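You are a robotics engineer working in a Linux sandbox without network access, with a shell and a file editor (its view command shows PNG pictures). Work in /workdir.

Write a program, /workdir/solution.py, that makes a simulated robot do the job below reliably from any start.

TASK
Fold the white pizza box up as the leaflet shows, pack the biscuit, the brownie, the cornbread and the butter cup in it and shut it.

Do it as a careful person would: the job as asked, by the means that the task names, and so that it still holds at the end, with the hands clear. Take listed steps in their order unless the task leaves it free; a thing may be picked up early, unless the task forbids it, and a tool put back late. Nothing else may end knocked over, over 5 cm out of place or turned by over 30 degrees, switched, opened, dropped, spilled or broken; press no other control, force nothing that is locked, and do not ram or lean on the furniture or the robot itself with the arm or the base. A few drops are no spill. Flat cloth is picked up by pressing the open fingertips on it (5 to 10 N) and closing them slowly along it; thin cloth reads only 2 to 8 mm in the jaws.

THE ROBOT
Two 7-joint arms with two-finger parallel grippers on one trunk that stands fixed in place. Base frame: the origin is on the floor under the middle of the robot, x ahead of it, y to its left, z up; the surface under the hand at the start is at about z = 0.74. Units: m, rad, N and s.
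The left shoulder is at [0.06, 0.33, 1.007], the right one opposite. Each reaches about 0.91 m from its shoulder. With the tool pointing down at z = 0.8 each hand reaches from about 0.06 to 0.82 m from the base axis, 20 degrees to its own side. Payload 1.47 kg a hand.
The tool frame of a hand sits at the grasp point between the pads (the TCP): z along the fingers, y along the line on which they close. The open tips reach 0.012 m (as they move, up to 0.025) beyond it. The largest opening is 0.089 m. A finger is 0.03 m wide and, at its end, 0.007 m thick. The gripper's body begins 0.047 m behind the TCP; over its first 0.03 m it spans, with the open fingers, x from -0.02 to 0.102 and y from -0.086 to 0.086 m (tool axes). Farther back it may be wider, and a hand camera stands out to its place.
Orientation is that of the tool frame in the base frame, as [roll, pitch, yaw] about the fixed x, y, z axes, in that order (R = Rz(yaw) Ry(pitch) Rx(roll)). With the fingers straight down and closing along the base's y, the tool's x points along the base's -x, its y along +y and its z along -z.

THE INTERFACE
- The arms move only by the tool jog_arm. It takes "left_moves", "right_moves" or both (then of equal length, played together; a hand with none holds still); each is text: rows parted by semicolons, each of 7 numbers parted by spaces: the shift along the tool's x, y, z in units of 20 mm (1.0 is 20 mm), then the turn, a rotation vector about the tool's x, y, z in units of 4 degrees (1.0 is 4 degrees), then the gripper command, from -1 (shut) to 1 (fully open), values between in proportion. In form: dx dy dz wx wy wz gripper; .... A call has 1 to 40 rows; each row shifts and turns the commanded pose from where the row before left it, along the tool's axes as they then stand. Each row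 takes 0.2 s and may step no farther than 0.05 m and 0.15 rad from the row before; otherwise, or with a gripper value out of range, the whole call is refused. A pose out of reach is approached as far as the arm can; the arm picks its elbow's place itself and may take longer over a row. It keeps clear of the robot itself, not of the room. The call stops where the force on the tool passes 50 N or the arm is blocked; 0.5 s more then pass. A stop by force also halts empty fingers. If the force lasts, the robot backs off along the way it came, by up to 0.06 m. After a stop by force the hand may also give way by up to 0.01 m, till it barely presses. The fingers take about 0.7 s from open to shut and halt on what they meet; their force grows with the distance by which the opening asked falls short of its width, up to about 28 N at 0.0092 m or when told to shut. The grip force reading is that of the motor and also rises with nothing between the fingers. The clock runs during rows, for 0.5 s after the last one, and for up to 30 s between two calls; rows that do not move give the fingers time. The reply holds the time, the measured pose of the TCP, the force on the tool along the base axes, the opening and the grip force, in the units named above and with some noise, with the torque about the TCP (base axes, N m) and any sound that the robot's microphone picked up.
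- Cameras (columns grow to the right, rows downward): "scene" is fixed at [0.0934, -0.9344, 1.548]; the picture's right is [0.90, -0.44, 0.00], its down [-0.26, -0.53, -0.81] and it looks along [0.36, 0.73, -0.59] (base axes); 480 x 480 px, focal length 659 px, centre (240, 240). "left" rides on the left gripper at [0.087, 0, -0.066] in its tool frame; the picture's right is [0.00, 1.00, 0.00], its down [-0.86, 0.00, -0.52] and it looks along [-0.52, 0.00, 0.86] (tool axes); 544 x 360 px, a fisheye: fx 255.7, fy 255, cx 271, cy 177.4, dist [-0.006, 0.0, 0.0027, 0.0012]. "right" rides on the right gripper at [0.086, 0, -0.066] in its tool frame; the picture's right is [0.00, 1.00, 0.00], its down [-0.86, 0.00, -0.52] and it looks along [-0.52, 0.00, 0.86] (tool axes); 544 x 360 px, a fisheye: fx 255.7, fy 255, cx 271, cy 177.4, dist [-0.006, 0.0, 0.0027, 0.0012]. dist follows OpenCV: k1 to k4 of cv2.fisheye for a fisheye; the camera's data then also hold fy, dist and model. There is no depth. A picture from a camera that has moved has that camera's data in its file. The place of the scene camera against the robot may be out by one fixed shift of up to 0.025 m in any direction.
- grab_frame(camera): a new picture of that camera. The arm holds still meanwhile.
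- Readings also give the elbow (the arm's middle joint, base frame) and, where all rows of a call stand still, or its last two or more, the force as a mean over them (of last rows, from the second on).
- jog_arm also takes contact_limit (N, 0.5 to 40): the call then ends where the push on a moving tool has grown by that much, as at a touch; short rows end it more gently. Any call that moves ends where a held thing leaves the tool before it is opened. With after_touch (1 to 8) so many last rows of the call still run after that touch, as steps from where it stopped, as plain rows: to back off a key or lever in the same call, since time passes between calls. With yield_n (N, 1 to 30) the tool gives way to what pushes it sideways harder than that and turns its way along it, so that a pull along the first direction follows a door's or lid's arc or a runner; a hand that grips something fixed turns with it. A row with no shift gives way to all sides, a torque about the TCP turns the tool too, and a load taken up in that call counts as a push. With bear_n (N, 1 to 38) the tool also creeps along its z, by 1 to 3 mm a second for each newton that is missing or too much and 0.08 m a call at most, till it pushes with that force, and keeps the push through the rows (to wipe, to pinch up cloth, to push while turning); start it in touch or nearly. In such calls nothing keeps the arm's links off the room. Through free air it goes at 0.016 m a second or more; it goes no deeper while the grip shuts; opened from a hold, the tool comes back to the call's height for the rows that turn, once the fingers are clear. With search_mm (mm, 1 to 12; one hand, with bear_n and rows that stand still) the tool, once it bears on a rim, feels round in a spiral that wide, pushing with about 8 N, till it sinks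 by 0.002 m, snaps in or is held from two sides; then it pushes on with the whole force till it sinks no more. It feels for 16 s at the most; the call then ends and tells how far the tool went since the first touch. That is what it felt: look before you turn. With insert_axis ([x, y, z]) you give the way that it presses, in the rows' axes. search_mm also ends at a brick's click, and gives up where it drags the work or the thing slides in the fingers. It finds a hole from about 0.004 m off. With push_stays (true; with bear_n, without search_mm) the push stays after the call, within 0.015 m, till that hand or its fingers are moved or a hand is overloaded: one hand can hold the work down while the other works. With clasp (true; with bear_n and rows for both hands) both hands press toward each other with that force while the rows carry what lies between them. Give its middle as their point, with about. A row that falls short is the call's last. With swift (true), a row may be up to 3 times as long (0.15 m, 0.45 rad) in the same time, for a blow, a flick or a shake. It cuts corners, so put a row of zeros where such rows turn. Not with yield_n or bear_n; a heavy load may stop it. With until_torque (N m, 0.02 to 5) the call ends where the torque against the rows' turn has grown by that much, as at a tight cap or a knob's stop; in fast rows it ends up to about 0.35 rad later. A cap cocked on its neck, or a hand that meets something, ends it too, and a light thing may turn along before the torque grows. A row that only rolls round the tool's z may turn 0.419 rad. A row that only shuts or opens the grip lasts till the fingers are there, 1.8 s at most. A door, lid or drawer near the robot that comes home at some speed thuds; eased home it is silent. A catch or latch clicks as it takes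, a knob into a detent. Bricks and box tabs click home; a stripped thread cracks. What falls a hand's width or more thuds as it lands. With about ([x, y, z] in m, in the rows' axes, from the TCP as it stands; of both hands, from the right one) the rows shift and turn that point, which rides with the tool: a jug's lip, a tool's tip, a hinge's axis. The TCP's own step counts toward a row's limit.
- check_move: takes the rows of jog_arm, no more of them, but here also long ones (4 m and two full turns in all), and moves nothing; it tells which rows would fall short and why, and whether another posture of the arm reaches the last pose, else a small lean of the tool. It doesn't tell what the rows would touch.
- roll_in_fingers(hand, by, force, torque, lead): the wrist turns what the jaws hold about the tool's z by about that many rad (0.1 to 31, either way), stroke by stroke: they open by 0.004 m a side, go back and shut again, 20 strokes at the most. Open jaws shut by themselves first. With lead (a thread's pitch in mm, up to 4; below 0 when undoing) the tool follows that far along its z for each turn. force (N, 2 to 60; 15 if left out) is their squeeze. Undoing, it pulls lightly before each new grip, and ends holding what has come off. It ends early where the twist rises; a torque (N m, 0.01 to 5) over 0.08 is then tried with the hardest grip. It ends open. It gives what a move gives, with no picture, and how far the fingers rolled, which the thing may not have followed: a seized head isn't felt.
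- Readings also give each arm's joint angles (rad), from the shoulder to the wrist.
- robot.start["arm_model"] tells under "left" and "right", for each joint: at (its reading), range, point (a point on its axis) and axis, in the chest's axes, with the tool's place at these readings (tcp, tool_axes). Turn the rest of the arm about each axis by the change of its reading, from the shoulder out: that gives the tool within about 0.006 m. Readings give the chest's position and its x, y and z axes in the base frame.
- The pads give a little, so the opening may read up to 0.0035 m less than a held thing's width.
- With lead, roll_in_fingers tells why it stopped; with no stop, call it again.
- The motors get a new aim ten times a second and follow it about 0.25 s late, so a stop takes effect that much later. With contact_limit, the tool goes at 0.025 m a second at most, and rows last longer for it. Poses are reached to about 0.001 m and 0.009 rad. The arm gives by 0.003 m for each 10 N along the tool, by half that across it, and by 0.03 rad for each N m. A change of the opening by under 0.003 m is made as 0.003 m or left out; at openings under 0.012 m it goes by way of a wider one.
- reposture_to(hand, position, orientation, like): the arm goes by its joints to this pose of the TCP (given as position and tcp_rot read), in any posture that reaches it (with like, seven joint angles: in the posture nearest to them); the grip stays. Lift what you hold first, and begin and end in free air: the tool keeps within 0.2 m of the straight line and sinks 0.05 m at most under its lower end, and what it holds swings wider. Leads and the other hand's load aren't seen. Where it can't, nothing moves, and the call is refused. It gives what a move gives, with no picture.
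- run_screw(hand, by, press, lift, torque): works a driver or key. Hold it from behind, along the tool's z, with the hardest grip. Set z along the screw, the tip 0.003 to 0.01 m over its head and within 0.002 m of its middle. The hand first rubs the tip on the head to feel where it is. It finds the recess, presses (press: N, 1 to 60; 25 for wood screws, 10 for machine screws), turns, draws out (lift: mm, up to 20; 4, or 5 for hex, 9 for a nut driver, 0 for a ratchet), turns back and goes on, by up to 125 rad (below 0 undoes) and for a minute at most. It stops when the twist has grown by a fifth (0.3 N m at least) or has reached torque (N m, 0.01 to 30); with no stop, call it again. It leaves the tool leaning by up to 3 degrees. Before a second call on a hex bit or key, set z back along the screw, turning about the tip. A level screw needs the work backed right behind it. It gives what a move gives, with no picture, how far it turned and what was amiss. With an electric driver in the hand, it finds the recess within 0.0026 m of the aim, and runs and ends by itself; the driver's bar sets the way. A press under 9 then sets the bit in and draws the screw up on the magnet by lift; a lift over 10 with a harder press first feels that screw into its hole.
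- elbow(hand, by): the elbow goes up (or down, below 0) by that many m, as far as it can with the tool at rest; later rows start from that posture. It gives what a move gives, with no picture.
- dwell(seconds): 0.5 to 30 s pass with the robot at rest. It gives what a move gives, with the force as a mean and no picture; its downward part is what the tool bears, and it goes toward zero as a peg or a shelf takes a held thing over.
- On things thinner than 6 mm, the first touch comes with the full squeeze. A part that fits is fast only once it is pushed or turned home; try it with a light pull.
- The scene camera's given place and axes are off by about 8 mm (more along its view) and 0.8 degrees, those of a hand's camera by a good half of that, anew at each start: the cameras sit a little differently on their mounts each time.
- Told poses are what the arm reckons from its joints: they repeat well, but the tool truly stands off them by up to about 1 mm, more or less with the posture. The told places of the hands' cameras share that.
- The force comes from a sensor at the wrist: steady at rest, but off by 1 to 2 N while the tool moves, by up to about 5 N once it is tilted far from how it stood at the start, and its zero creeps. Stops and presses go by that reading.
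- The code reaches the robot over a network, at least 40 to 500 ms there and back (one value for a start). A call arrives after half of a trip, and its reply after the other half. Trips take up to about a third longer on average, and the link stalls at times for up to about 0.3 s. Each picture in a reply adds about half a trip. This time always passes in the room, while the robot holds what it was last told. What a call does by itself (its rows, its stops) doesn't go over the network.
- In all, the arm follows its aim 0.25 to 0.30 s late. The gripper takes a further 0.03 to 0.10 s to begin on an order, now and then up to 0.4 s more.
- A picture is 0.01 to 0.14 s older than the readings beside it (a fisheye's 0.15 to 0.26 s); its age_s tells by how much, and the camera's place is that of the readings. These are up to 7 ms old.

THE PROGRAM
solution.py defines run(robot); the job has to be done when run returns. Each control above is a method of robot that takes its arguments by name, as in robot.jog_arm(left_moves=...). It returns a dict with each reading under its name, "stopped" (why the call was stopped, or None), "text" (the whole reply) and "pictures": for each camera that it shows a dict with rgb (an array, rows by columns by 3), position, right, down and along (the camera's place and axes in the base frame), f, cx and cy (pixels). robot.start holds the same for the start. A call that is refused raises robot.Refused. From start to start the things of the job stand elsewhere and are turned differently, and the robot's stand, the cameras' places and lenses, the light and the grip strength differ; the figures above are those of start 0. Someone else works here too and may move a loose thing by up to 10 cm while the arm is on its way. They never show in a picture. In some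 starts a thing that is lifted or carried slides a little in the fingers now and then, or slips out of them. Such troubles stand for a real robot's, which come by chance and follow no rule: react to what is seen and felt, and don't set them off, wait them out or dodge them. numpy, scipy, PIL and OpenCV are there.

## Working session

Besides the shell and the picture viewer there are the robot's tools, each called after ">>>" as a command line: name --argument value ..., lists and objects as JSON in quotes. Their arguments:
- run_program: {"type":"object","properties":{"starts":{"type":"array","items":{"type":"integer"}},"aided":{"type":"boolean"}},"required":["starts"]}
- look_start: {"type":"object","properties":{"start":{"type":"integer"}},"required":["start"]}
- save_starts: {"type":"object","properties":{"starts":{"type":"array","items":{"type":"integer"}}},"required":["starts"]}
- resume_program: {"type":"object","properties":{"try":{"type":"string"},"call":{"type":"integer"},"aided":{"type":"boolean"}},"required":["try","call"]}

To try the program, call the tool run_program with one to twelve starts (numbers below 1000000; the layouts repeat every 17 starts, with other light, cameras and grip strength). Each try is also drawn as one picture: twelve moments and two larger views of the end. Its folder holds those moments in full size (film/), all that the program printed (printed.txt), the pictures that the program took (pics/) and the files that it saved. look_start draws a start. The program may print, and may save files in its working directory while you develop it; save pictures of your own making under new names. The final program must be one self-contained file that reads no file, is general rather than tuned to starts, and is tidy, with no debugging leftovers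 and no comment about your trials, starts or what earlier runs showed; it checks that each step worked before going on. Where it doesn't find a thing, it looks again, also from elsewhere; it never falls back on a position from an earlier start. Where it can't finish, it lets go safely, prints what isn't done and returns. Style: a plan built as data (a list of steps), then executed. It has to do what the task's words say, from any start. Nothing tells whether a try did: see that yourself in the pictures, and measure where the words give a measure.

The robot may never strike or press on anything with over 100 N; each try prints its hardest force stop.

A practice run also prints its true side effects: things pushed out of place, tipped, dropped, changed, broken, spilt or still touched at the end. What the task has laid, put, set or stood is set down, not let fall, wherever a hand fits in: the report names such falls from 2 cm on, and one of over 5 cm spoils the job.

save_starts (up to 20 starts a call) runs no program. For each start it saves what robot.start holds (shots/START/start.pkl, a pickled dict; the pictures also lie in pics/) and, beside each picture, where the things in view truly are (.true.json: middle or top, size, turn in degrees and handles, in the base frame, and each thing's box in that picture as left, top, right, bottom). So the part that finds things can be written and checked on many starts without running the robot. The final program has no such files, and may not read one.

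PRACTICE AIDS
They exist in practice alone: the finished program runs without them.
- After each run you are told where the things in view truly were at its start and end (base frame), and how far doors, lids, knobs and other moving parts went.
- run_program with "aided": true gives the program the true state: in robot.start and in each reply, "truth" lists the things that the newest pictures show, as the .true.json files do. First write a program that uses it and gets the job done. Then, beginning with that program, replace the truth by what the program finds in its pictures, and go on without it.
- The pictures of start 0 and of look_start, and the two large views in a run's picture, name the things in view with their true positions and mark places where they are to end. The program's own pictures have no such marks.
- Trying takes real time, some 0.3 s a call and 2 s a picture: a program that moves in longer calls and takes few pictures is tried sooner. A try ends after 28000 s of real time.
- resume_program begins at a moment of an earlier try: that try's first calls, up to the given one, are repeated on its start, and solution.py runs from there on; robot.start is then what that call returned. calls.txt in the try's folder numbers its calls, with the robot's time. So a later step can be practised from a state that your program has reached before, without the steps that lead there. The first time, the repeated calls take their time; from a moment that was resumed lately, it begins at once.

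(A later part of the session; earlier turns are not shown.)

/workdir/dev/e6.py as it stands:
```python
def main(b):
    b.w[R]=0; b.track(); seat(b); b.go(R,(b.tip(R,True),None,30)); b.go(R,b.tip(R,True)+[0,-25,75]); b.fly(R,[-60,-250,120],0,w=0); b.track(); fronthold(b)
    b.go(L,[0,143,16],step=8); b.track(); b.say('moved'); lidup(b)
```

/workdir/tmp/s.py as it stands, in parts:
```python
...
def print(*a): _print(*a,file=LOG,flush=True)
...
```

```bash
cd /workdir; ls; ls dev; cat mk.sh lg.sh; cat dev/lib1.py
```

```text
dev
lg.sh
mk.sh
pics
runs
shots
solution.py
start0
tmp
e1.py
e2.py
e3.py
e4.py
e5.py
e6.py
e7.py
e8.py
fake.py
lay2.py
layouts.pkl
layouts.py
lib0.py
lib1.py
show.py
st.py
vis.py
cd /workdir; cat dev/lib1.py dev/st.py dev/e6.py > solution.py
cd /workdir; for d in $(ls -d runs/*|tail -${1:-1}); do echo == $d $(grep -c . $d/calls.txt); cat $d/log.txt; done
import numpy as np, cv2, pickle, time, re, traceback
from scipy.spatial.transform import Rotation as Rot
np.set_printoptions(precision=1, suppress=True, linewidth=200)
rad=np.radians
def unit(v):
    v=np.asarray(v,float); return v/np.linalg.norm(v)
def rot(axis,deg): return Rot.from_rotvec(unit(axis)*rad(deg)).as_matrix()
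X,Y,Z=np.eye(3)
def down(az,lean=0,toward=0):
    "tool down, camera side at azimuth az; body leans by lean toward azimuth toward"
    R=rot(Z,az)@np.diag([1.,-1,-1])
    return rot(rot(Z,toward)@Y,lean)@R
def tiplen(w):
    y=35.465-(88.9-w)/2
    return 12+np.sqrt(55.0**2-y*y)-42.04
LOG=open('log.txt','w')
_print=print
def print(*a): _print(*a,file=LOG,flush=True)
class Chain:
    def __init__(s,m,chest):
        s.at=np.array(m['at']); s.pt=(np.array(m['point'])+chest)*1000; s.ax=np.array([unit(a) for a in m['axis']]); s.rng=np.array(m['range'])
        s.p=(np.array(m['tcp'])+chest)*1000; s.R=Rot.from_matrix(np.array(m['tool_axes']).T).as_matrix()
    def fk(s,q):
        R=np.eye(3); t=np.zeros(3); P=[];A=[]
        for Rj,p,a in zip(Rot.from_rotvec(s.ax*(q-s.at)[:,None]).as_matrix(),s.pt,s.ax):
            P.append(R@p+t); A.append(R@a); t=t+R@(p-Rj@p); R=R@Rj
        return R@s.p+t,R@s.R,np.array(P),np.array(A)
    def ik(s,p,R,q):
        q=np.array(q,float)
        for i in range(80):
            p1,R1,P,A=s.fk(q); e=np.r_[(p-p1)/300,Rot.from_matrix(R@R1.T).as_rotvec()]
            if np.abs(e).max()<1e-4: break
            J=np.vstack([np.cross(A,p1-P).T/300,A.T]); J[:,2]=0
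            dq=J.T@np.linalg.solve(J@J.T+1e-3*np.eye(6),e); q+=dq*min(1,0.3/np.abs(dq).max())
        return q,np.abs(e).max()
ARM={'left': {'at': [0.91211, -0.65415, -0.51138, 2.20034, -0.30124, 1.53362, -2.63545], 'range': [[-3.05433, 3.05433], [-2.02458, 2.05949], [-3.05433, 3.05433], [-0.05236, 3.15905], [-3.05433, 3.05433], [-1.65806, 3.10669], [-3.05433, 3.05433]], 'point': [[0.06, 0.33, 0.0], [0.06, 0.33, 0.0], [-0.0491, 0.471, 0.2325], [-0.0066, 0.458, 0.2604], [0.3066, 0.3112, 0.3212], [0.3066, 0.3112, 0.3212], [0.373, 0.2744, 0.2241]], 'axis': [[0.0, 0.0, -1.0], [0.7908, 0.6121, 0.0], [0.3725, -0.4812, -0.7935], [0.4519, 0.8409, -0.2978], [-0.8745, 0.4835, 0.0382], [0.4838, 0.8752, -0.0013], [0.0015, 0.0007, 1.0]], 'slides': [False, False, False, False, False, False, False], 'tcp': [0.3727, 0.2743, 0.0743], 'tool_axes': [[-1.0, -0.0011, 0.0015], [-0.0011, 1.0, -0.0007], [-0.0015, -0.0007, -1.0]]}, 'right': {'at': [0.61942, -0.12043, -0.10594, 1.94796, -0.01292, 1.31406, -2.6241], 'range': [[-3.05433, 3.05433], [-2.02458, 2.05949], [-3.05433, 3.05433], [-0.05236, 3.15905], [-3.05433, 3.05433], [-1.65806, 3.10669], [-3.05433, 3.05433]], 'point': [[0.06, -0.33, 0.0], [0.06, -0.33, 0.0], [0.0314, -0.3504, 0.2909], [0.0768, -0.3249, 0.2971], [0.3823, -0.1521, 0.2849], [0.3823, -0.1521, 0.2849], [0.4482, -0.1145, 0.1878]], 'axis': [[0.0, 0.0, 1.0], [-0.5806, 0.8142, 0.0], [-0.0977, -0.0697, 0.9928], [-0.4919, 0.8706, 0.0127], [0.8404, 0.4785, -0.2546], [-0.4948, 0.869, 0.0001], [-0.0006, -0.0002, -1.0]], 'slides': [False, False, False, False, False, False, False], 'tcp': [0.4481, -0.1145, 0.038], 'tool_axes': [[-1.0, -0.0001, 0.0006], [-0.0001, 1.0, -0.0002], [-0.0006, -0.0002, -1.0]]}}
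CH={h:Chain(ARM[h],np.array([0,0,1.007])) for h in ARM}
KJ=np.array([900,800,700,750,350,350,300.])
SH={'right side':'rs','left side':'ls','right front ear':'rfe','left front ear':'lfe','right back ear':'rbe','left back ear':'lbe','front wall':'fw','wall top':'wt','inner wall':'iw','back wall':'bw','lid':'lid','right lid wing':'rw','left lid wing':'lw','lid flap':'fl'}
class Bot:
    """poses: fingertip point (mm) and R in the box frame; opening in mm"""
    def __init__(s,robot):
        s.r=robot; s.last=dict(robot.start); s.w={h:round(s.last[h+'_gripper_width']*1000) for h in('left','right')} if 'left_position' in s.last else None
        if s.w is None:
            s.last.update(robot.dwell(seconds=0.5)); s.w={h:round(s.last[h+'_gripper_width']*1000) for h in('left','right')}
        s.cmd={h:s.tcp(h) for h in s.w}; s.pics=[]; s.aim={h:s.cmd[h][1] for h in s.w}; s.seen={}; s.T={}; s.note(s.last)
    def note(s,o):
        s.last.update(o); s.T={t['name'].replace('white pizza box ',''):t for t in o.get('truth',[])} or s.T
    def setbox(s,o=None,yaw=None):
        if o is None:
            t=s.T['white pizza box']; o=np.array(t['centre'][:2])*1000; yaw=t['yaw']-180
        s.o=np.array([o[0],o[1],740.]); s.B=rot(Z,yaw); s.yaw=(yaw+180)%360-180
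    def tcp(s,h): return np.array(s.last[h+'_position'])*1000,Rot.from_euler('xyz',s.last[h+'_tcp_rot']).as_matrix()
    def tip(s,h,cmd=False):
        p,R=s.cmd[h] if cmd else s.tcp(h); return s.B.T@(p+R[:,2]*tiplen(s.w[h])-s.o)
    def R(s,h): return s.B.T@s.cmd[h][1]
    def F(s,h): return s.B.T@np.array(s.last[h+'_wrist_force'])
    def sync(s,h): s.cmd[h]=s.tcp(h); s.aim[h]=s.cmd[h][1]
    def rows(s,h,way,step=30,turn=7.5,n=None):
        p0,R0=s.cmd[h]; out=[]; w=s.w[h]
        for wp in way:
            if not isinstance(wp,tuple): wp=(wp,)
            t,R,w1,f=(wp+(None,None,None))[:4]
            R=s.aim[h] if R is None else s.B@R
            s.aim[h]=R
            w=w if w1 is None else w1
            p=s.o+s.B@np.asarray(t,float)-R[:,2]*tiplen(w)
            if f is not None:
                tp,_,P,A=CH[h].fk(np.array(s.last[h+'_joint angles'])); tp=tp+R[:,2]*tiplen(w)
                Jv=np.cross(A,(tp-P)/1000); dq=Jv@(s.B@np.array(f,float))/KJ
                R1=Rot.from_rotvec(A.T@dq).as_matrix()@R
                p=p+Jv.T@dq*1000+(R-R1)[:,2]*tiplen(w); R=R1
            rv=Rot.from_matrix(R0.T@R).as_rotvec()
            k=n or int(max(1,np.ceil(np.linalg.norm(p-p0)/step),np.ceil(np.degrees(np.linalg.norm(rv))/turn)))
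            out+=[(p0+(p-p0)*i/k,R0@Rot.from_rotvec(rv*i/k).as_matrix(),w) for i in range(1,k+1)]
            p0,R0=p,R
        return out
    def text(s,h,rows):
        out=[]
        for p,R,w in rows:
            p0,R0=s.cmd[h]; out.append([*(R0.T@(p-p0)/20),*(np.degrees(Rot.from_matrix(R0.T@R).as_rotvec())/4),min(1,w/44.4-1)]); s.cmd[h]=(p,R); s.w[h]=w
        return ';'.join(' '.join('%.5f'%v for v in x) for x in out)
    def send(s,rows,**kw):
        n=max(len(r) for r in rows.values()); i=0
        for h,r in rows.items(): r+= [r[-1]]*(n-len(r))
        while i<n:
            o=s.r.jog_arm(**{h+'_moves':s.text(h,r[i:i+40]) for h,r in rows.items()},**kw)
            s.note(o)
            extra=[l for l in o['text'].split('\n') if not l.startswith(('left_','right_','chest','time','left joints','right joints','stops so far'))]
            extra=[l[:150] for l in extra if 'by as much as was asked' not in l]
            if extra: print('   !!',extra)
            if o['stopped'] and 'left the tool' in o['text']:
                for h in rows: s.cmd[h]=s.tcp(h)
                i+=int(re.search(r'in row (\d+)',o['text'])[1])-1; continue
            if o['stopped'] or 'out of reach' in o['text']:
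                for h in rows: s.sync(h)
                if 'contact_limit' not in kw: s.say(); raise RuntimeError('stopped')
                break
            i+=40
        return o
    def go(s,h,*way,step=30,turn=7.5,**kw): return s.send({h:s.rows(h,way,step,turn)},**kw)
    def still(s,h,n=2,**kw): return s.send({h:[(*s.cmd[h],s.w[h])]*n},**kw)
    def dwell(s,t=0.5): s.note(s.r.dwell(seconds=t))
    def az(s,h):
        "unwrapped camera azimuth in box frame"
        R=s.cmd[h][1]; z=R[:,2]; ax=np.cross(z,-Z)
        if np.linalg.norm(ax)>1e-6: R=rot(ax,np.degrees(np.arccos(-z[2])))@R
        a=np.degrees(np.arctan2(R[1,0],R[0,0])); q=np.degrees(s.last[h+'_joint angles'][6]); p=s.cmd[h][0]
        sg=1 if h=='left' else -1
        est=np.degrees(np.arctan2(p[1]-sg*330,p[0]-60))+sg*q
        return est+(a-est+180)%360-180-s.yaw
    def fly(s,h,t,az,lean=0,toward=0,w=None,z=120):
        "up, over with turn (az unwrapped), no descent"
        t0=s.tip(h,True); a0=s.az(h); way=[]
        if t0[2]<z: t0=np.array([t0[0],t0[1],z]); way.append((t0,))
        t1=np.array([t[0],t[1],max(z,t[2])]); k=int(abs(az-a0)//60)+1
        for i in range(1,k+1): way.append((t0+(t1-t0)*i/k,down(a0+(az-a0)*i/k,lean*i/k,toward),w))
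        if t[2]<z-10: way.append((np.array([t[0],t[1],max(t[2],min(z,62))]),))
        s.go(h,*way)
        if t[2]<z:
            o=s.go(h,np.array(t,float),step=5,contact_limit=4)
            if o['stopped']: raise RuntimeError('touched on the way down')
    def posture(s,h,t,az,lean=0,toward=0,w=None):
        if w is not None and w!=s.w[h]: s.w[h]=w; s.still(h,1)
        R=s.B@down(az,lean,toward); p=s.o+s.B@np.array(t,float)-R[:,2]*tiplen(s.w[h]); sg=1 if h=='left' else -1
        a=np.arctan2(p[1]-sg*330,p[0]-60)
        q,e=CH[h].ik(p,R,[-sg*a,0.1,0,1.8,0,1.2,sg*(rad(az+s.yaw)-a)])
        o=s.r.reposture_to(hand=h,position=list(p/1000),orientation=list(Rot.from_matrix(R).as_euler('xyz')),like=list(q)); s.note(o); s.cmd[h]=(p,R)
        print('posture',h,np.degrees(q),'%.4f'%e,np.degrees(s.last[h+'_joint angles']),o['stopped'])
    def give(s,h,f):
        tp,R,P,A=CH[h].fk(np.array(s.last[h+'_joint angles'])); Jv=np.cross(A,(tp+R[:,2]*tiplen(s.w[h])-P)/1000)
        return s.B.T@Jv.T@(Jv@(s.B@np.array(f,float))/KJ)*1000
    def hold(s,h,f=30):
        t=s.tip(h,True); s.go(h,[t[0],t[1],-4],step=3,contact_limit=3); ax=s.give(h,-Z)*[.65,.65,1]
        s.ax=s.axis(h,ax); s.still(h,10,bear_n=f,push_stays=True,insert_axis=s.ax); s.say('hold %s'%(ax/ax[2]*10),[h])
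    def axis(s,h,ax): return list(s.cmd[h][1].T@s.B@unit(ax))
    def track(s):
        s.snap('scene'); t=s.T['white pizza box']; o=np.array(t['centre'][:2])*1000; yaw=t['yaw']-180
        if 'lid' in s.T and abs(s.T['back wall']['now'] if 'back wall' in s.T else 0)<60 and abs(s.T['lid']['now'])<20:
            d=o-np.array(s.T['lid']['centre'][:2])*1000; yaw=np.degrees(np.arctan2(-d[0],d[1]))
        s.setbox(o,yaw)
    def letgo(s,h,dz=15):
        s.sync(h); g=s.give(h,Z*max(0,s.F(h)[2]))*[.65,.65,1]; s.go(h,s.tip(h)+g,s.tip(h)+g+[0,0,dz],step=4); s.sync(h); s.say('letgo',[h])
    def q(s,h): return np.degrees(s.last[h+'_joint angles'])
    def say(s,tag='',hs=('left','right')):
        b=s.T.get('white pizza box'); bs=''
        if b: bs='box %s %.0f t%s'%(s.B.T@(np.array(b['centre'])*1000-s.o),(b['yaw']-s.yaw)%360-180,b['tilt'])
        print(tag,'t=%.0f'%s.last['time'],*['%s%s F%s'%(h[0].upper(),s.tip(h),s.F(h)) for h in hs],bs,' '.join('%s=%.1f'%(v,s.T[k]['now']) for k,v in SH.items() if k in s.T and abs(s.T[k]['now']-s.seen.get(k,0))>0.8))
        s.seen.update({k:s.T[k]['now'] for k in SH if k in s.T and abs(s.T[k]['now']-s.seen.get(k,0))>0.8})
    def snap(s,*cams):
        for c in cams:
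            o=s.r.grab_frame(camera=c); s.note(o); s.pics.append(dict(o['pictures'][c],truth=o.get('truth'),name=c))
        if type(s.r).__name__!='Fake': pickle.dump(s.pics,open('pics.pkl','wb'))
def run(robot):
    b=Bot(robot)
    try: main(b)
    except Exception as e:
        if type(robot).__name__=='Fake': raise
        print('EXC',repr(e),[(f.name,f.lineno) for f in traceback.extract_tb(e.__traceback__)]); b.snap('scene','left','right')
```

```bash
cd /workdir; cat dev/st.py; cat dev/e6.py
```

```text
L,R='left','right'
cs=lambda a:np.cos(rad(a)); sn=lambda a:np.sin(rad(a))
def polar(b,h,t):
    p=(b.o+b.B@np.array(t,float))[:2]-[60,330 if h==L else -330]
    return np.hypot(*p),np.degrees(np.arctan2(p[1],p[0]))-b.yaw
def ease(b,h,t,lim=700):
    r,a=polar(b,h,t); return max(0,r-lim)/4.3,a+180
def corner(Rr,d):
    "fingertip corner that leads along d"
    return Rr@(np.array([15.3,6.3,0])*np.clip((d@Rr)*8,-1,1))
def walk(b,h,H,d,r,az,P=9,lean=0,w=40,top=45,fz=lambda a:np.interp(a,[0,8,15,45],[-1.5,1.5,2.5,1.5]),dbg=False):
    "H hinge point under the hand's middle, d push direction, r hinge to edge"
    d=np.array(d,float); e=np.cross(Z,d); H=np.array([H[0],H[1],0.]); R0=down(az); s=w/2+3
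    A,B=15*d+s*e,15*d-s*e
    edge=lambda a:H-d*r*cs(a)+Z*r*sn(a)
    def wp(k,p,yaw,roll=0,ln=0,push=0,up=0):
        Q=rot(e,-ln)@rot(Z,yaw)@rot(d,roll); return (p+e*(k@e)-Q@k,Q@R0,w,push*d+up*Z)
    b.fly(h,wp(A,edge(0)-7*d+5*Z,-5)[0],az-5,w=w,z=70)
    o=b.go(h,wp(A,edge(0)-7*d-4*Z,-5),step=2.5,contact_limit=2.5)
    z=Z*(max(b.tip(h)[2],-0.7) if o['stopped'] else 0.5)
    up=6.; a1=np.degrees(up/r); ro=np.degrees(up/2/s)
    ph=[[wp(A,edge(0)+z-7*d+.5*Z,-5),wp(A,edge(0)+z,-5),wp(A,edge(0)+z,-5,0,0,P,fz(0))],
        [wp(A,edge(a1*k)+z,-5,ro*k*.9,0,P,fz(a1*k)) for k in (.33,.66,1)],
        [wp(A,edge(a1)+z,0,ro*.9,0,P,fz(a1)),wp(B,edge(a1)+z-Z*up*.9,5,ro*.9,0,P,fz(a1))]]
    def at(a):
        k=np.clip((a-a1)/a1,0,1); ln=min(lean,1.2*(a-a1)*r/47)
        return wp(B+Z*up*.9,edge(a)+z,np.interp(a/a1,[2,3],[5,0]),ro*.9*(1-k),ln,P*np.interp(a,[a1,15,25,45],[1,1.25,1.25,.8]),fz(a))
    S=np.linspace(a1,top,13)[1:]
    ph+=[[at(a) for a in S[i:i+2]] for i in range(0,12,2)]
    if not dbg: ph=[sum(ph,[])]
    for p in ph: b.go(h,*p,step=3.5,turn=2.5); b.say('walk',[h])
def side_at(sg,V,a,az,lean=0,f=0):
    "sg -1 near, +1 far"
    d=-sg*X; e=-d*cs(a)+Z*sn(a); n=-d*sn(a)-Z*cs(a)
    Q=rot(np.cross(Z,d),-lean)
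    c=np.array([91*sg,V,1.4])+1.4*n+(e*47.5-5*Q@Z if a<90-lean else e*np.interp(a,[90,120],[42,40]))
    return (c-Q@corner(down(az),d),Q@down(az),np.interp(a,[45,90],[40,0]) if f else 0,-n*f)
def side(b,sg,V,az=0,dbg=False):
    d=-sg*X; lean=np.clip((700-polar(b,R,[154*sg,V,0])[0])/5,0,15)
    walk(b,R,[91*sg,V],d,48,az,lean=lean,dbg=dbg)
    if abs(b.F(R)[0])<2: raise RuntimeError('slipped')
    b.go(R,*[side_at(sg,V,a,az,np.clip(120-a,0,lean),3) for a in np.linspace(55,140,10)]); b.dwell(6); b.say('peak',[R])
    b.go(R,*[side_at(sg,V,a,az) for a in (120,100,80,65)]); b.say('back')
def lhold(b,t,f=28,z=100):
    b.fly(L,t,10,30,90,z=z); b.hold(L,f)
def ear(b,h,su,sv,az,top=162):
    H=np.array([91*su,93*sv,10.]); R0=down(az)
    def at(a,out=0,z=0):
        e=sv*Y*cs(a)-su*X*sn(a); n=su*X*cs(a)+sv*Y*sn(a); m=abs(n@R0)
        t=H+38*e+n*(1.4+out+max(15*m[0]+6.3*m[1],8*m[0]+12.5*m[1]))+z*Z
        return t,down(az,*ease(b,h,t))
    t=at(0,22)[0]; b.fly(h,t,az,*ease(b,h,t),z=75)
    b.go(h,*[at(a) for a in np.linspace(0,top,12)],step=14); b.say('ear',[h])
    b.dwell(2); b.go(h,*[at(a) for a in np.linspace(top-20,40,5)],at(40,0,65)); b.say('ear',[h])
def front(b,U=-50,dbg=False):
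    walk(b,L,[U,96.5],-Y,100,-90,P=6,lean=15,w=20,top=70,fz=lambda a:np.interp(a,[0,5,15,45],[-1.5,0.5,1.5,1]),dbg=dbg)
    front2(b,U)
def front2(b,U=-50):
    b.go(L,*[([U,96.5+97*cs(a)+14,97*sn(a)-14],down(-90,10,90),20) for a in (75,85,93)]); b.dwell(5); b.say('up'); b.go(L,b.tip(L,True)+75*Y); b.say('off')
def roll(b,U=0):
    def at(v,z,lean,w=0,f=0):
        Q=rot(X,-lean); return (np.array([U,v,z])+Q@Y*w/2,Q@down(0),w,-f*Z)
    b.fly(L,at(185,52,15)[0],0,15,90,w=0,z=100)
    b.go(L,*[at(*p) for p in [(165,55,15),(145,66,15),(120,78,15),(97,84,15),(82,78,20,0,3),(70,68,22,0,4),(64,58,22,0,5)]],step=10); b.say('level',[L])
    b.go(L,at(64,50,15,0,5),step=4); b.dwell(3); b.say('level2',[L])
    b.go(L,at(66,62,20),at(73,72,20),step=6); b.say('back',[L])
    b.go(L,*[at(73,72,20,w) for w in (14,24,34,44)],step=30); b.say('opened',[L])
    b.go(L,at(67,66,25,44,2),at(62,56,25,44,3),step=3); b.say('a0',[L])
    b.go(L,at(59,44,22,44,5),step=3); b.say('a',[L])
    b.go(L,at(56,34,18,44,5),step=3); b.say('b',[L])
    if b.F(L)[2]>18: raise RuntimeError('jam')
    b.go(L,at(54,24,8,44,3),at(53,16,0,44,3),at(53,7,0,44),step=5); b.say('down',[L]); b.snap('left')
    b.go(L,([U,85,6],None,26),step=30); b.say('half',[L])
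    b.go(L,([U,93,4.5],None,0),step=30); b.still(L,3); b.say('shut %.1f'%(b.last['left_gripper_width']*1000),[L])
    b.snap('left')
def sidehold(b,V=-10):
    b.letgo(R); b.track(); b.fly(R,[-98,V,18],90,20,-90,w=45,z=75)
    b.go(R,([-91,V,14],None,24),([-91,V,14],None,0),step=4); b.still(R,3); b.say('pinch %.1f %.1f'%(b.last['right_gripper_width']*1000,b.last['right_grasp_force']),[R]); b.snap('right')
def part0(b,dbg=False):
    b.track(); b.posture(R,[-120,-160,160],0,w=0); b.posture(L,[20,150,140],10,30,90,w=0)
    lhold(b,[45,20,12]); b.track()
    side(b,-1,-30,dbg=dbg)
    b.fly(R,[-100,-170,90],0,z=90)
    b.letgo(L); b.track(); lhold(b,[-30,20,12],z=25); b.track()
    b.fly(R,[130,-130,90],0,z=90); side(b,1,-20,dbg=dbg); b.track()
def part1(b):
    ear(b,R,1,-1,-60); b.fly(R,[-100,-150,80],-60,z=75); ear(b,R,-1,-1,-60)
    b.fly(R,[0,-50,14],-30,30,-120,z=80); b.hold(R,25); b.letgo(L); b.track()
    b.fly(L,[0,130,80],60,z=80); ear(b,L,1,1,60); ear(b,L,-1,1,60); b.snap('scene','right')
def part2(b):
    b.letgo(R); b.fly(R,[0,-25,12],-10,25,-100,z=25); b.hold(R,28); b.track()
    front(b,dbg=True); b.track(); roll(b)
def seat(b,U=10):
    b.go(L,([U,91,66],down(0),0)); b.go(L,[U,91,45],step=4,contact_limit=4); b.say('touch',[L])
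    t=b.tip(L); b.go(L,(t,None,None,-20*Z),step=2); b.say('seat',[L]); b.go(L,[U,92,70]); b.say('seated',[L])
def fronthold(b,U=0):
    b.fly(L,[U,93,18],0,w=34,z=70); b.go(L,([U,93,16],None,0)); b.still(L,2); b.say('fh %.1f'%(b.last['left_gripper_width']*1000),[L])
def tilt(b,a,U=0):
    Q=rot(X,-a); c=np.array([U,98,0.]); b.go(L,(c+Q@[0,-5,16],Q@down(0)),turn=2.5)
def lidup(b):
    tilt(b,8); b.snap('scene'); b.say('tilt',[L]); print([(k,b.B.T@(np.array(t['centre'])*1000-b.o)) for k,t in b.T.items() if 'lid' in k])
    b.fly(R,[0,-395,12],0,40,-90,w=0,z=100); b.go(R,[0,-352,12],step=10); b.snap('scene','right'); tilt(b,0); b.say('untilt')
    at=lambda a,r,ln=40:([0,-96.5-r*cs(a),r*sn(a)],down(0,ln,-90))
    for p in [(6,256),(12,257),(20,258),(30,258),(42,254),(55,245),(70,225),(85,200),(95,190)]:
        b.go(R,at(*p),step=12); b.say('lid %s'%(p,),[R])
    b.dwell(6); b.say('dw'); b.snap('scene','left'); b.go(R,at(75,215),at(55,240),at(40,260),at(38,300)); b.say('off'); b.snap('scene','left')
def main(b):
    b.w[R]=0; b.track(); seat(b); b.go(R,(b.tip(R,True),None,30)); b.go(R,b.tip(R,True)+[0,-25,75]); b.fly(R,[-60,-250,120],0,w=0); b.track(); fronthold(b)
    b.go(L,[0,143,16],step=8); b.track(); b.say('moved'); lidup(b)
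```

View /workdir/tmp/a.png

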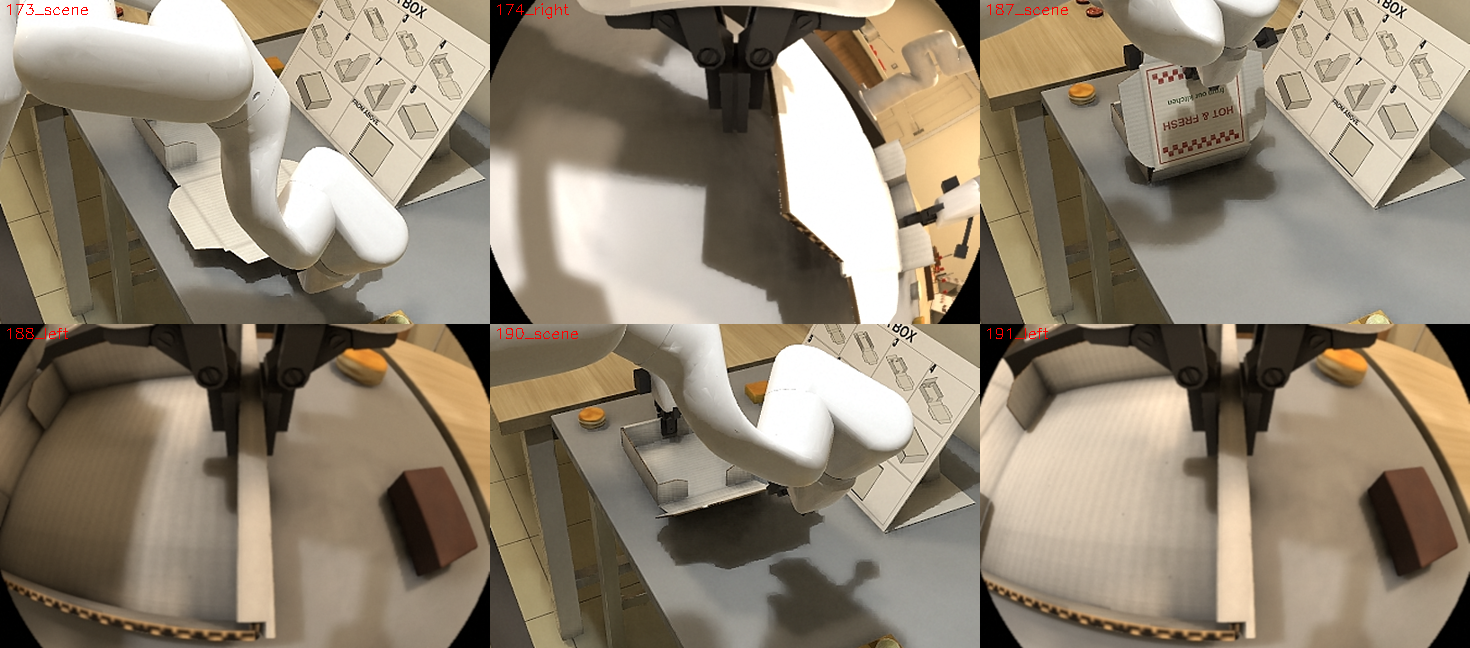

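```bash
cd /workdir; sh lg.sh 1; ls runs | tail -5; ls runs/036_start0; cat dev/fake.py; cat dev/show.py; cat dev/vis.py
```

```text
== runs/036_start0 153
   !! ['heard: click, click']
touch t=260 L[11.1 91.2 52. ] F[0.2 0.  0.4] box [0. 0. 2.] 0 t0 rs=90.0 ls=88.7 rfe=89.6 lfe=89.6 rbe=91.1 lbe=88.8 fw=89.5 wt=80.7 iw=98.4
seat t=262 L[ 8.8 92.2 51.5] F[ 3.6 -1.4 13. ] box [0. 0. 2.] 0 t0 
seated t=264 L[ 9.3 92.1 69.5] F[ 0.4 -0.3 -0.3] box [0. 0. 2.] 0 t0 
fh 9.5 t=278 L[-0.2 93.5 17.9] F[ 0.4 -0.3  1.9] box [0. 0. 2.] -0 t0 
moved t=280 L[-1.  93.1 17.8] F[-0.9 -0.9  2.5] R[ -58.7 -299.8  119.7] F[ 0.  -0.1  0. ] box [0. 0. 2.] 0 t0 
tilt t=282 L[ 0.1 95.6 18.2] F[-0.5 -0.5  1.7] box [ 1.  1. 13.] 0 t7 lid=-1.2
[('lid flap', array([   0.2, -345.2,   42. ])), ('right lid wing', array([-105. , -237.2,   35. ])), ('lid', array([   0.9, -234.1,   35. ]))]
untilt t=291 L[-0.2 93.9 17.6] F[ 0.2 -0.3  1.7] R[   0.1 -351.9   12.4] F[ 0.1 -0.3 -0.4] box [1. 0. 2.] 0 t0 lid=5.1
lid (6, 256) t=292 R[   0.7 -350.8   26.9] F[-0.3 -0.3 -0.5] box [1. 0. 2.] 0 t0 lid=6.4
lid (12, 257) t=293 R[  -0.  -348.1   53.6] F[-0.1 -0.5 -0.6] box [1. 0. 2.] 0 t1 lid=8.7 fl=0.9
lid (20, 258) t=295 R[   0.2 -339.    88.5] F[-0.5 -0.9 -0.4] box [1. 0. 3.] 0 t1 fw=90.4 lid=12.0
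lid (30, 258) t=296 R[   0.1 -319.9  129.1] F[-0.1 -0.9 -0.6] box [1. 0. 4.] 0 t1 lid=14.1 fl=1.9
lid (42, 254) t=298 R[   0.3 -285.4  170.3] F[-0.2 -0.5 -0.7] box [1. 0. 4.] 0 t1 
lid (55, 245) t=300 R[   0.  -237.   201.2] F[-0.2 -0.5 -0.4] box [1. 0. 3.] 0 t1 
lid (70, 225) t=302 R[   0.2 -174.   211.6] F[ 0.  -0.8  0.1] box [1. 0. 2.] 0 t0 lid=12.9
lid (85, 200) t=304 R[  -0.4 -114.5  199.2] F[-0.3 -0.7  0.1] box [1. 0. 2.] 0 t0 lid=42.6
lid (95, 190) t=305 R[  0.1 -80.8 190. ] F[ 0.1 -0.8  0. ] box [1. 0. 2.] 0 t0 lid=43.9
dw t=312 L[-0.  93.6 17.4] F[-0.   0.2  2.3] R[ -0.1 -80.5 189.9] F[-0.2 -0.8 -0.3] box [1. 0. 2.] 0 t0 
off t=315 L[-0.  93.3 17.5] F[-0.5  0.2  5.1] R[  -0.2 -333.8  186.1] F[-0.1  0.2  0. ] box [1. 0. 1.] 0 t0 lid=16.5
032_start0
033_start0
034_start0
035_start0
036_start0
calls.txt
film
film.png
log.txt
pics
pics.pkl
printed.txt
solution.py
"""kinematic stand-in: reports reach problems and arm-arm clearance"""
import sys,os,pickle,numpy as np,traceback
from scipy.spatial.transform import Rotation as Rot
os.chdir('/workdir/tmp')
G={}; exec(open('../dev/lib1.py').read(),G); CH=G['CH']; tiplen=G['tiplen']
LAY=pickle.load(open('../dev/layouts.pkl','rb'))
def boxes(w):
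    t=tiplen(w); z=lambda h:24.5-h
    return np.array([[-15,15,-12-w/2,12+w/2,t-45,t],[-15,15,-49-.42*w,49+.42*w,t-80,t-52],[-33,33,-52,52,z(175),z(71)],[70,102,-20,20,z(110),z(73)],[33,85,-8,8,z(150),z(110)],[-62,-30,-20,20,z(150),z(105)]])
def pts(B):
    g=np.array([[i,j,k] for i in (0,.25,.5,.75,1) for j in (0,.25,.5,.75,1) for k in (0,.33,.66,1)])
    return np.vstack([b[::2]+g*(b[1::2]-b[::2]) for b in B])
def shape(h,q,w):
    p,R,P,A=CH[h].fk(q); f=p-R[:,2]*175; k=p-R[:,2]*247
    seg=lambda a,b,n:a+np.linspace(0,1,n)[:,None]*(b-a)
    return p,R,boxes(w),np.vstack([seg(f,k,4),seg(k,P[5],4),seg(P[5],P[3],14),seg(P[3],P[1],8)])
def sdf(s,X):
    p,R,B,C=s; x=(X-p)@R
    d=np.linalg.norm(np.maximum(np.maximum(B[:,None,::2]-x,x-B[:,None,1::2]),0),axis=2).min(0)
    return np.minimum(d,np.linalg.norm(X[:,None]-C,axis=2).min(1)-48)
NM=['fing','link','body','cam','mount','bbox']
def part(s,x):
    p,R,B,C=s; y=(x-p)@R; d=np.r_[np.linalg.norm(np.maximum(np.maximum(B[:,::2]-y,y-B[:,1::2]),0),axis=1),np.linalg.norm(x-C,axis=1)-48]; i=d.argmin()
    return NM[i] if i<6 else 'arm%d'%(i-6)
def clear(a,b):
    best=(999,None)
    for x,y in((a,b),(b,a)):
        X=np.vstack([x[0]+pts(x[2])@x[1].T,x[3]]); d=sdf(y,X); d[-len(x[3]):]-=48; i=d.argmin()
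        if d[i]<best[0]: best=(d[i],X[i])
    return best[0],'L.%s/R.%s'%(part(a,best[1]),part(b,best[1]))
WHO={}
class Fake:
    class Refused(Exception): pass
    def __init__(s,n):
        s.start=pickle.load(open(f'../shots/{n}/start.pkl','rb')); T=dict(LAY[n])
        for k in G['SH']: T['white pizza box '+k]={'name':'white pizza box '+k,'now':0,'centre':None}
        del T['white pizza box lid']; s.n=n; s.truth=list(T.values()); s.start['truth']=s.truth; s.t=0
        s.q={h:np.array(s.start[h+'_joint angles']) for h in CH}; s.w={h:88.8 for h in CH}; s.rep={}
        s.pose={h:(np.array(s.start[h+'_position'])*1000,Rot.from_euler('xyz',s.start[h+'_tcp_rot']).as_matrix()) for h in CH}
    def out(s,stop=None):
        o={'time':s.t,'stopped':stop,'text':'','truth':s.truth,'pictures':s.start['pictures']}
        for h,(p,R) in s.pose.items(): o.update({h+'_position':p/1000,h+'_tcp_rot':Rot.from_matrix(R).as_euler('xyz'),h+'_joint angles':s.q[h],h+'_gripper_width':s.w[h]/1000,h+'_wrist_force':[5,5,0],h+'_moment':[0,0,0],h+'_grasp_force':0})
        return o
    def put(s,h,p,R,like=None):
        q=np.array(s.q[h] if like is None else like); q[2]=0; s.pose[h]=(p,R); s.q[h],e=CH[h].ik(p,R,q); return e
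    def look(s,hs,e):
        tag='>'.join('%s:%d'%(f.name,f.lineno) for f in traceback.extract_stack() if f.filename=='sol' and f.name not in('send','go','fly','still'))
        r=s.rep.setdefault(tag,[999,0,0,0]); c=clear(*[shape(h,s.q[h],s.w[h]) for h in CH])
        if c[0]<r[0]: r[0]=c[0]; WHO[tag,s.n]=c[1]
        r[1]=max(r[1],e*300)
        for h in hs*int("posture" not in tag):
            P=CH[h].fk(s.q[h])[2]; r[2]=max(r[2],np.linalg.norm(P[5]-P[1])); r[3]=max(r[3],abs(np.degrees(s.q[h][6])))
            if (s.q[h]<CH[h].rng[:,0]).any() or (s.q[h]>CH[h].rng[:,1]).any(): r[1]=99
    def jog_arm(s,left_moves=None,right_moves=None,contact_limit=None,**kw):
        M={h:[np.array(r.split(),float) for r in m.split(';')] for h,m in(('left',left_moves),('right',right_moves)) if m}; s.t+=1
        for i in range(len(list(M.values())[0])):
            e=0; s.t+=.2
            for h in M:
                r=M[h][i]; p,R=s.pose[h]; s.w[h]=(r[6]+1)*44.4; p=p+R@r[:3]*20; R=R@Rot.from_rotvec(np.radians(r[3:6]*4)).as_matrix(); e=max(e,s.put(h,p,R))
                if contact_limit:
                    s.t+=max(0,np.linalg.norm(r[:3])*20/25-.2)
                    if p[2]+R[2,2]*tiplen(s.w[h])-15*abs(R[2,0])-(6.3+s.w[h]/2)*abs(R[2,1])<740: return s.out('touch')
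            s.look(list(M),e)
        return s.out()
    def reposture_to(s,hand,position,orientation,like=None):
        s.t+=5; s.look([hand],s.put(hand,np.array(position)*1000,Rot.from_euler('xyz',orientation).as_matrix(),like)); return s.out()
    def dwell(s,seconds): s.t+=seconds; return s.out()
    def grab_frame(s,camera): return s.out()
if __name__=='__main__':
    src=open('../solution.py').read().replace("raise RuntimeError('slipped')",'pass'); tot={}
    for n in eval(sys.argv[1]):
        S={}; exec(compile(src,'sol','exec'),S); f=Fake(n)
        try: S['run'](f)
        except Exception: print(n,traceback.format_exc()[-400:])
        for k,r in f.rep.items(): tot.setdefault(k,[]).append((n,*r))
    print('time %.0f'%f.t)
    for k,v in tot.items():
        v=np.array(v); i=[v[:,1].argmin(),v[:,2].argmax(),v[:,3].argmax(),v[:,4].argmax()]; bad=[v[i[0],1]<15,v[i[1],2]>1,v[i[2],3]>632,v[i[3],4]>130]
        if any(bad): print(k,WHO[k,int(v[i[0],0])] if bad[0] else '',*['%s %.0f(#%d)'%(t,v[j,c+1],v[j,0]) for c,(t,j,x) in enumerate(zip(('clear','ikerr','wrist','q7'),i,bad)) if x])
import sys,glob,cv2,numpy as np,os
run=sorted(glob.glob('/workdir/runs/*'))[-1] if len(sys.argv)<2 or sys.argv[1]=='-' else glob.glob('/workdir/runs/%s_*'%sys.argv[1])[0]
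fs=[f for f in sorted(glob.glob(run+'/pics/*.png')) if not os.path.basename(f).startswith('000')]
if len(sys.argv)>2: fs=eval('fs[%s]'%sys.argv[2]) if ':' in sys.argv[2] else [fs[int(i)] for i in sys.argv[2].split(',')]
cols=int(sys.argv[3]) if len(sys.argv)>3 else 3
sc=float(sys.argv[4]) if len(sys.argv)>4 else 1
ims=[]
for f in fs:
    i=cv2.imread(f)
    if 'scene' in f: i=cv2.resize(i[120:420,30:483],(544,360),interpolation=cv2.INTER_CUBIC)
    else: i=cv2.rotate(i,cv2.ROTATE_180)
    i=cv2.resize(i,None,fx=sc,fy=sc,interpolation=cv2.INTER_CUBIC)
    cv2.putText(i,os.path.basename(f)[:-4],(4,14),0,0.5,(0,0,255),1); ims.append(i)
while len(ims)%cols: ims.append(ims[0]*0)
cv2.imwrite('/workdir/tmp/a.png',np.vstack([np.hstack(ims[k:k+cols]) for k in range(0,len(ims),cols)])); print(run,len(fs))
import numpy as np, cv2
def project(cam,P):
    P=np.asarray(P,float); d=P-np.asarray(cam['position'])
    x=d@np.asarray(cam['right']); y=d@np.asarray(cam['down']); z=d@np.asarray(cam['along'])
    if cam.get('model')=='fisheye':
        r=np.hypot(x,y)+1e-12; th=np.arctan2(r,z); k=cam['dist']; t2=th*th
        s=th*(1+t2*(k[0]+t2*(k[1]+t2*(k[2]+t2*k[3]))))/r
        return np.stack([cam['cx']+cam['f']*x*s,cam['cy']+cam['fy']*y*s],-1)
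    return np.stack([cam['cx']+cam['f']*x/z,cam['cy']+cam['f']*y/z],-1)
def ortho(cam,o,eu,ev,ur,vr,res):
    u=np.arange(ur[0],ur[1],res); v=np.arange(vr[0],vr[1],res)
    P=np.asarray(o)+u[None,:,None]*np.asarray(eu)+v[:,None,None]*np.asarray(ev)
    q=project(cam,P).astype(np.float32)
    return cv2.remap(cam['rgb'],q[...,0],q[...,1],cv2.INTER_CUBIC)
def grid(im,ur,vr,res,step=0.01):
    im=np.ascontiguousarray(im); ov=im.copy()
    for k in range(int(np.ceil(ur[0]/step)),int(ur[1]/step)+1):
        x=int(round((k*step-ur[0])/res)); cv2.line(ov,(x,0),(x,im.shape[0]),(255,0,0) if k%5 else (0,0,255),1)
        if k%2==0: cv2.putText(im,str(int(round(k*step*1000))),(x-10,12),0,0.38,(0,0,255),1);cv2.putText(ov,str(int(round(k*step*1000))),(x-10,12),0,0.38,(0,0,255),1)
    for k in range(int(np.ceil(vr[0]/step)),int(vr[1]/step)+1):
        y=int(round((k*step-vr[0])/res)); cv2.line(ov,(0,y),(im.shape[1],y),(255,0,0) if k%5 else (0,0,255),1)
        if k%2==0: cv2.putText(im,str(int(round(k*step*1000))),(0,y+4),0,0.38,(0,0,255),1);cv2.putText(ov,str(int(round(k*step*1000))),(0,y+4),0,0.38,(0,0,255),1)
    return cv2.addWeighted(im,0.75,ov,0.25,0)
```

```bash
cd /workdir; python3 -c "
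import json
for t in json.load(open('shots/0/pics/000_scene.true.json')) : print(t)
" 2>&1 | cut -c1-420; ls shots/0 shots/0/pics tmp; cat runs/036_start0/printed.txt | tail -30
```

```text
time_s
things
shots/0:
pics
start.pkl

shots/0/pics:
000_left.json
000_left.png
000_left.true.json
000_right.json
000_right.png
000_right.true.json
000_scene.json
000_scene.png
000_scene.true.json

tmp:
a.png
b.png
c.png
fit.py
log.txt
m.py
s.py
t1.py
t2.py
```

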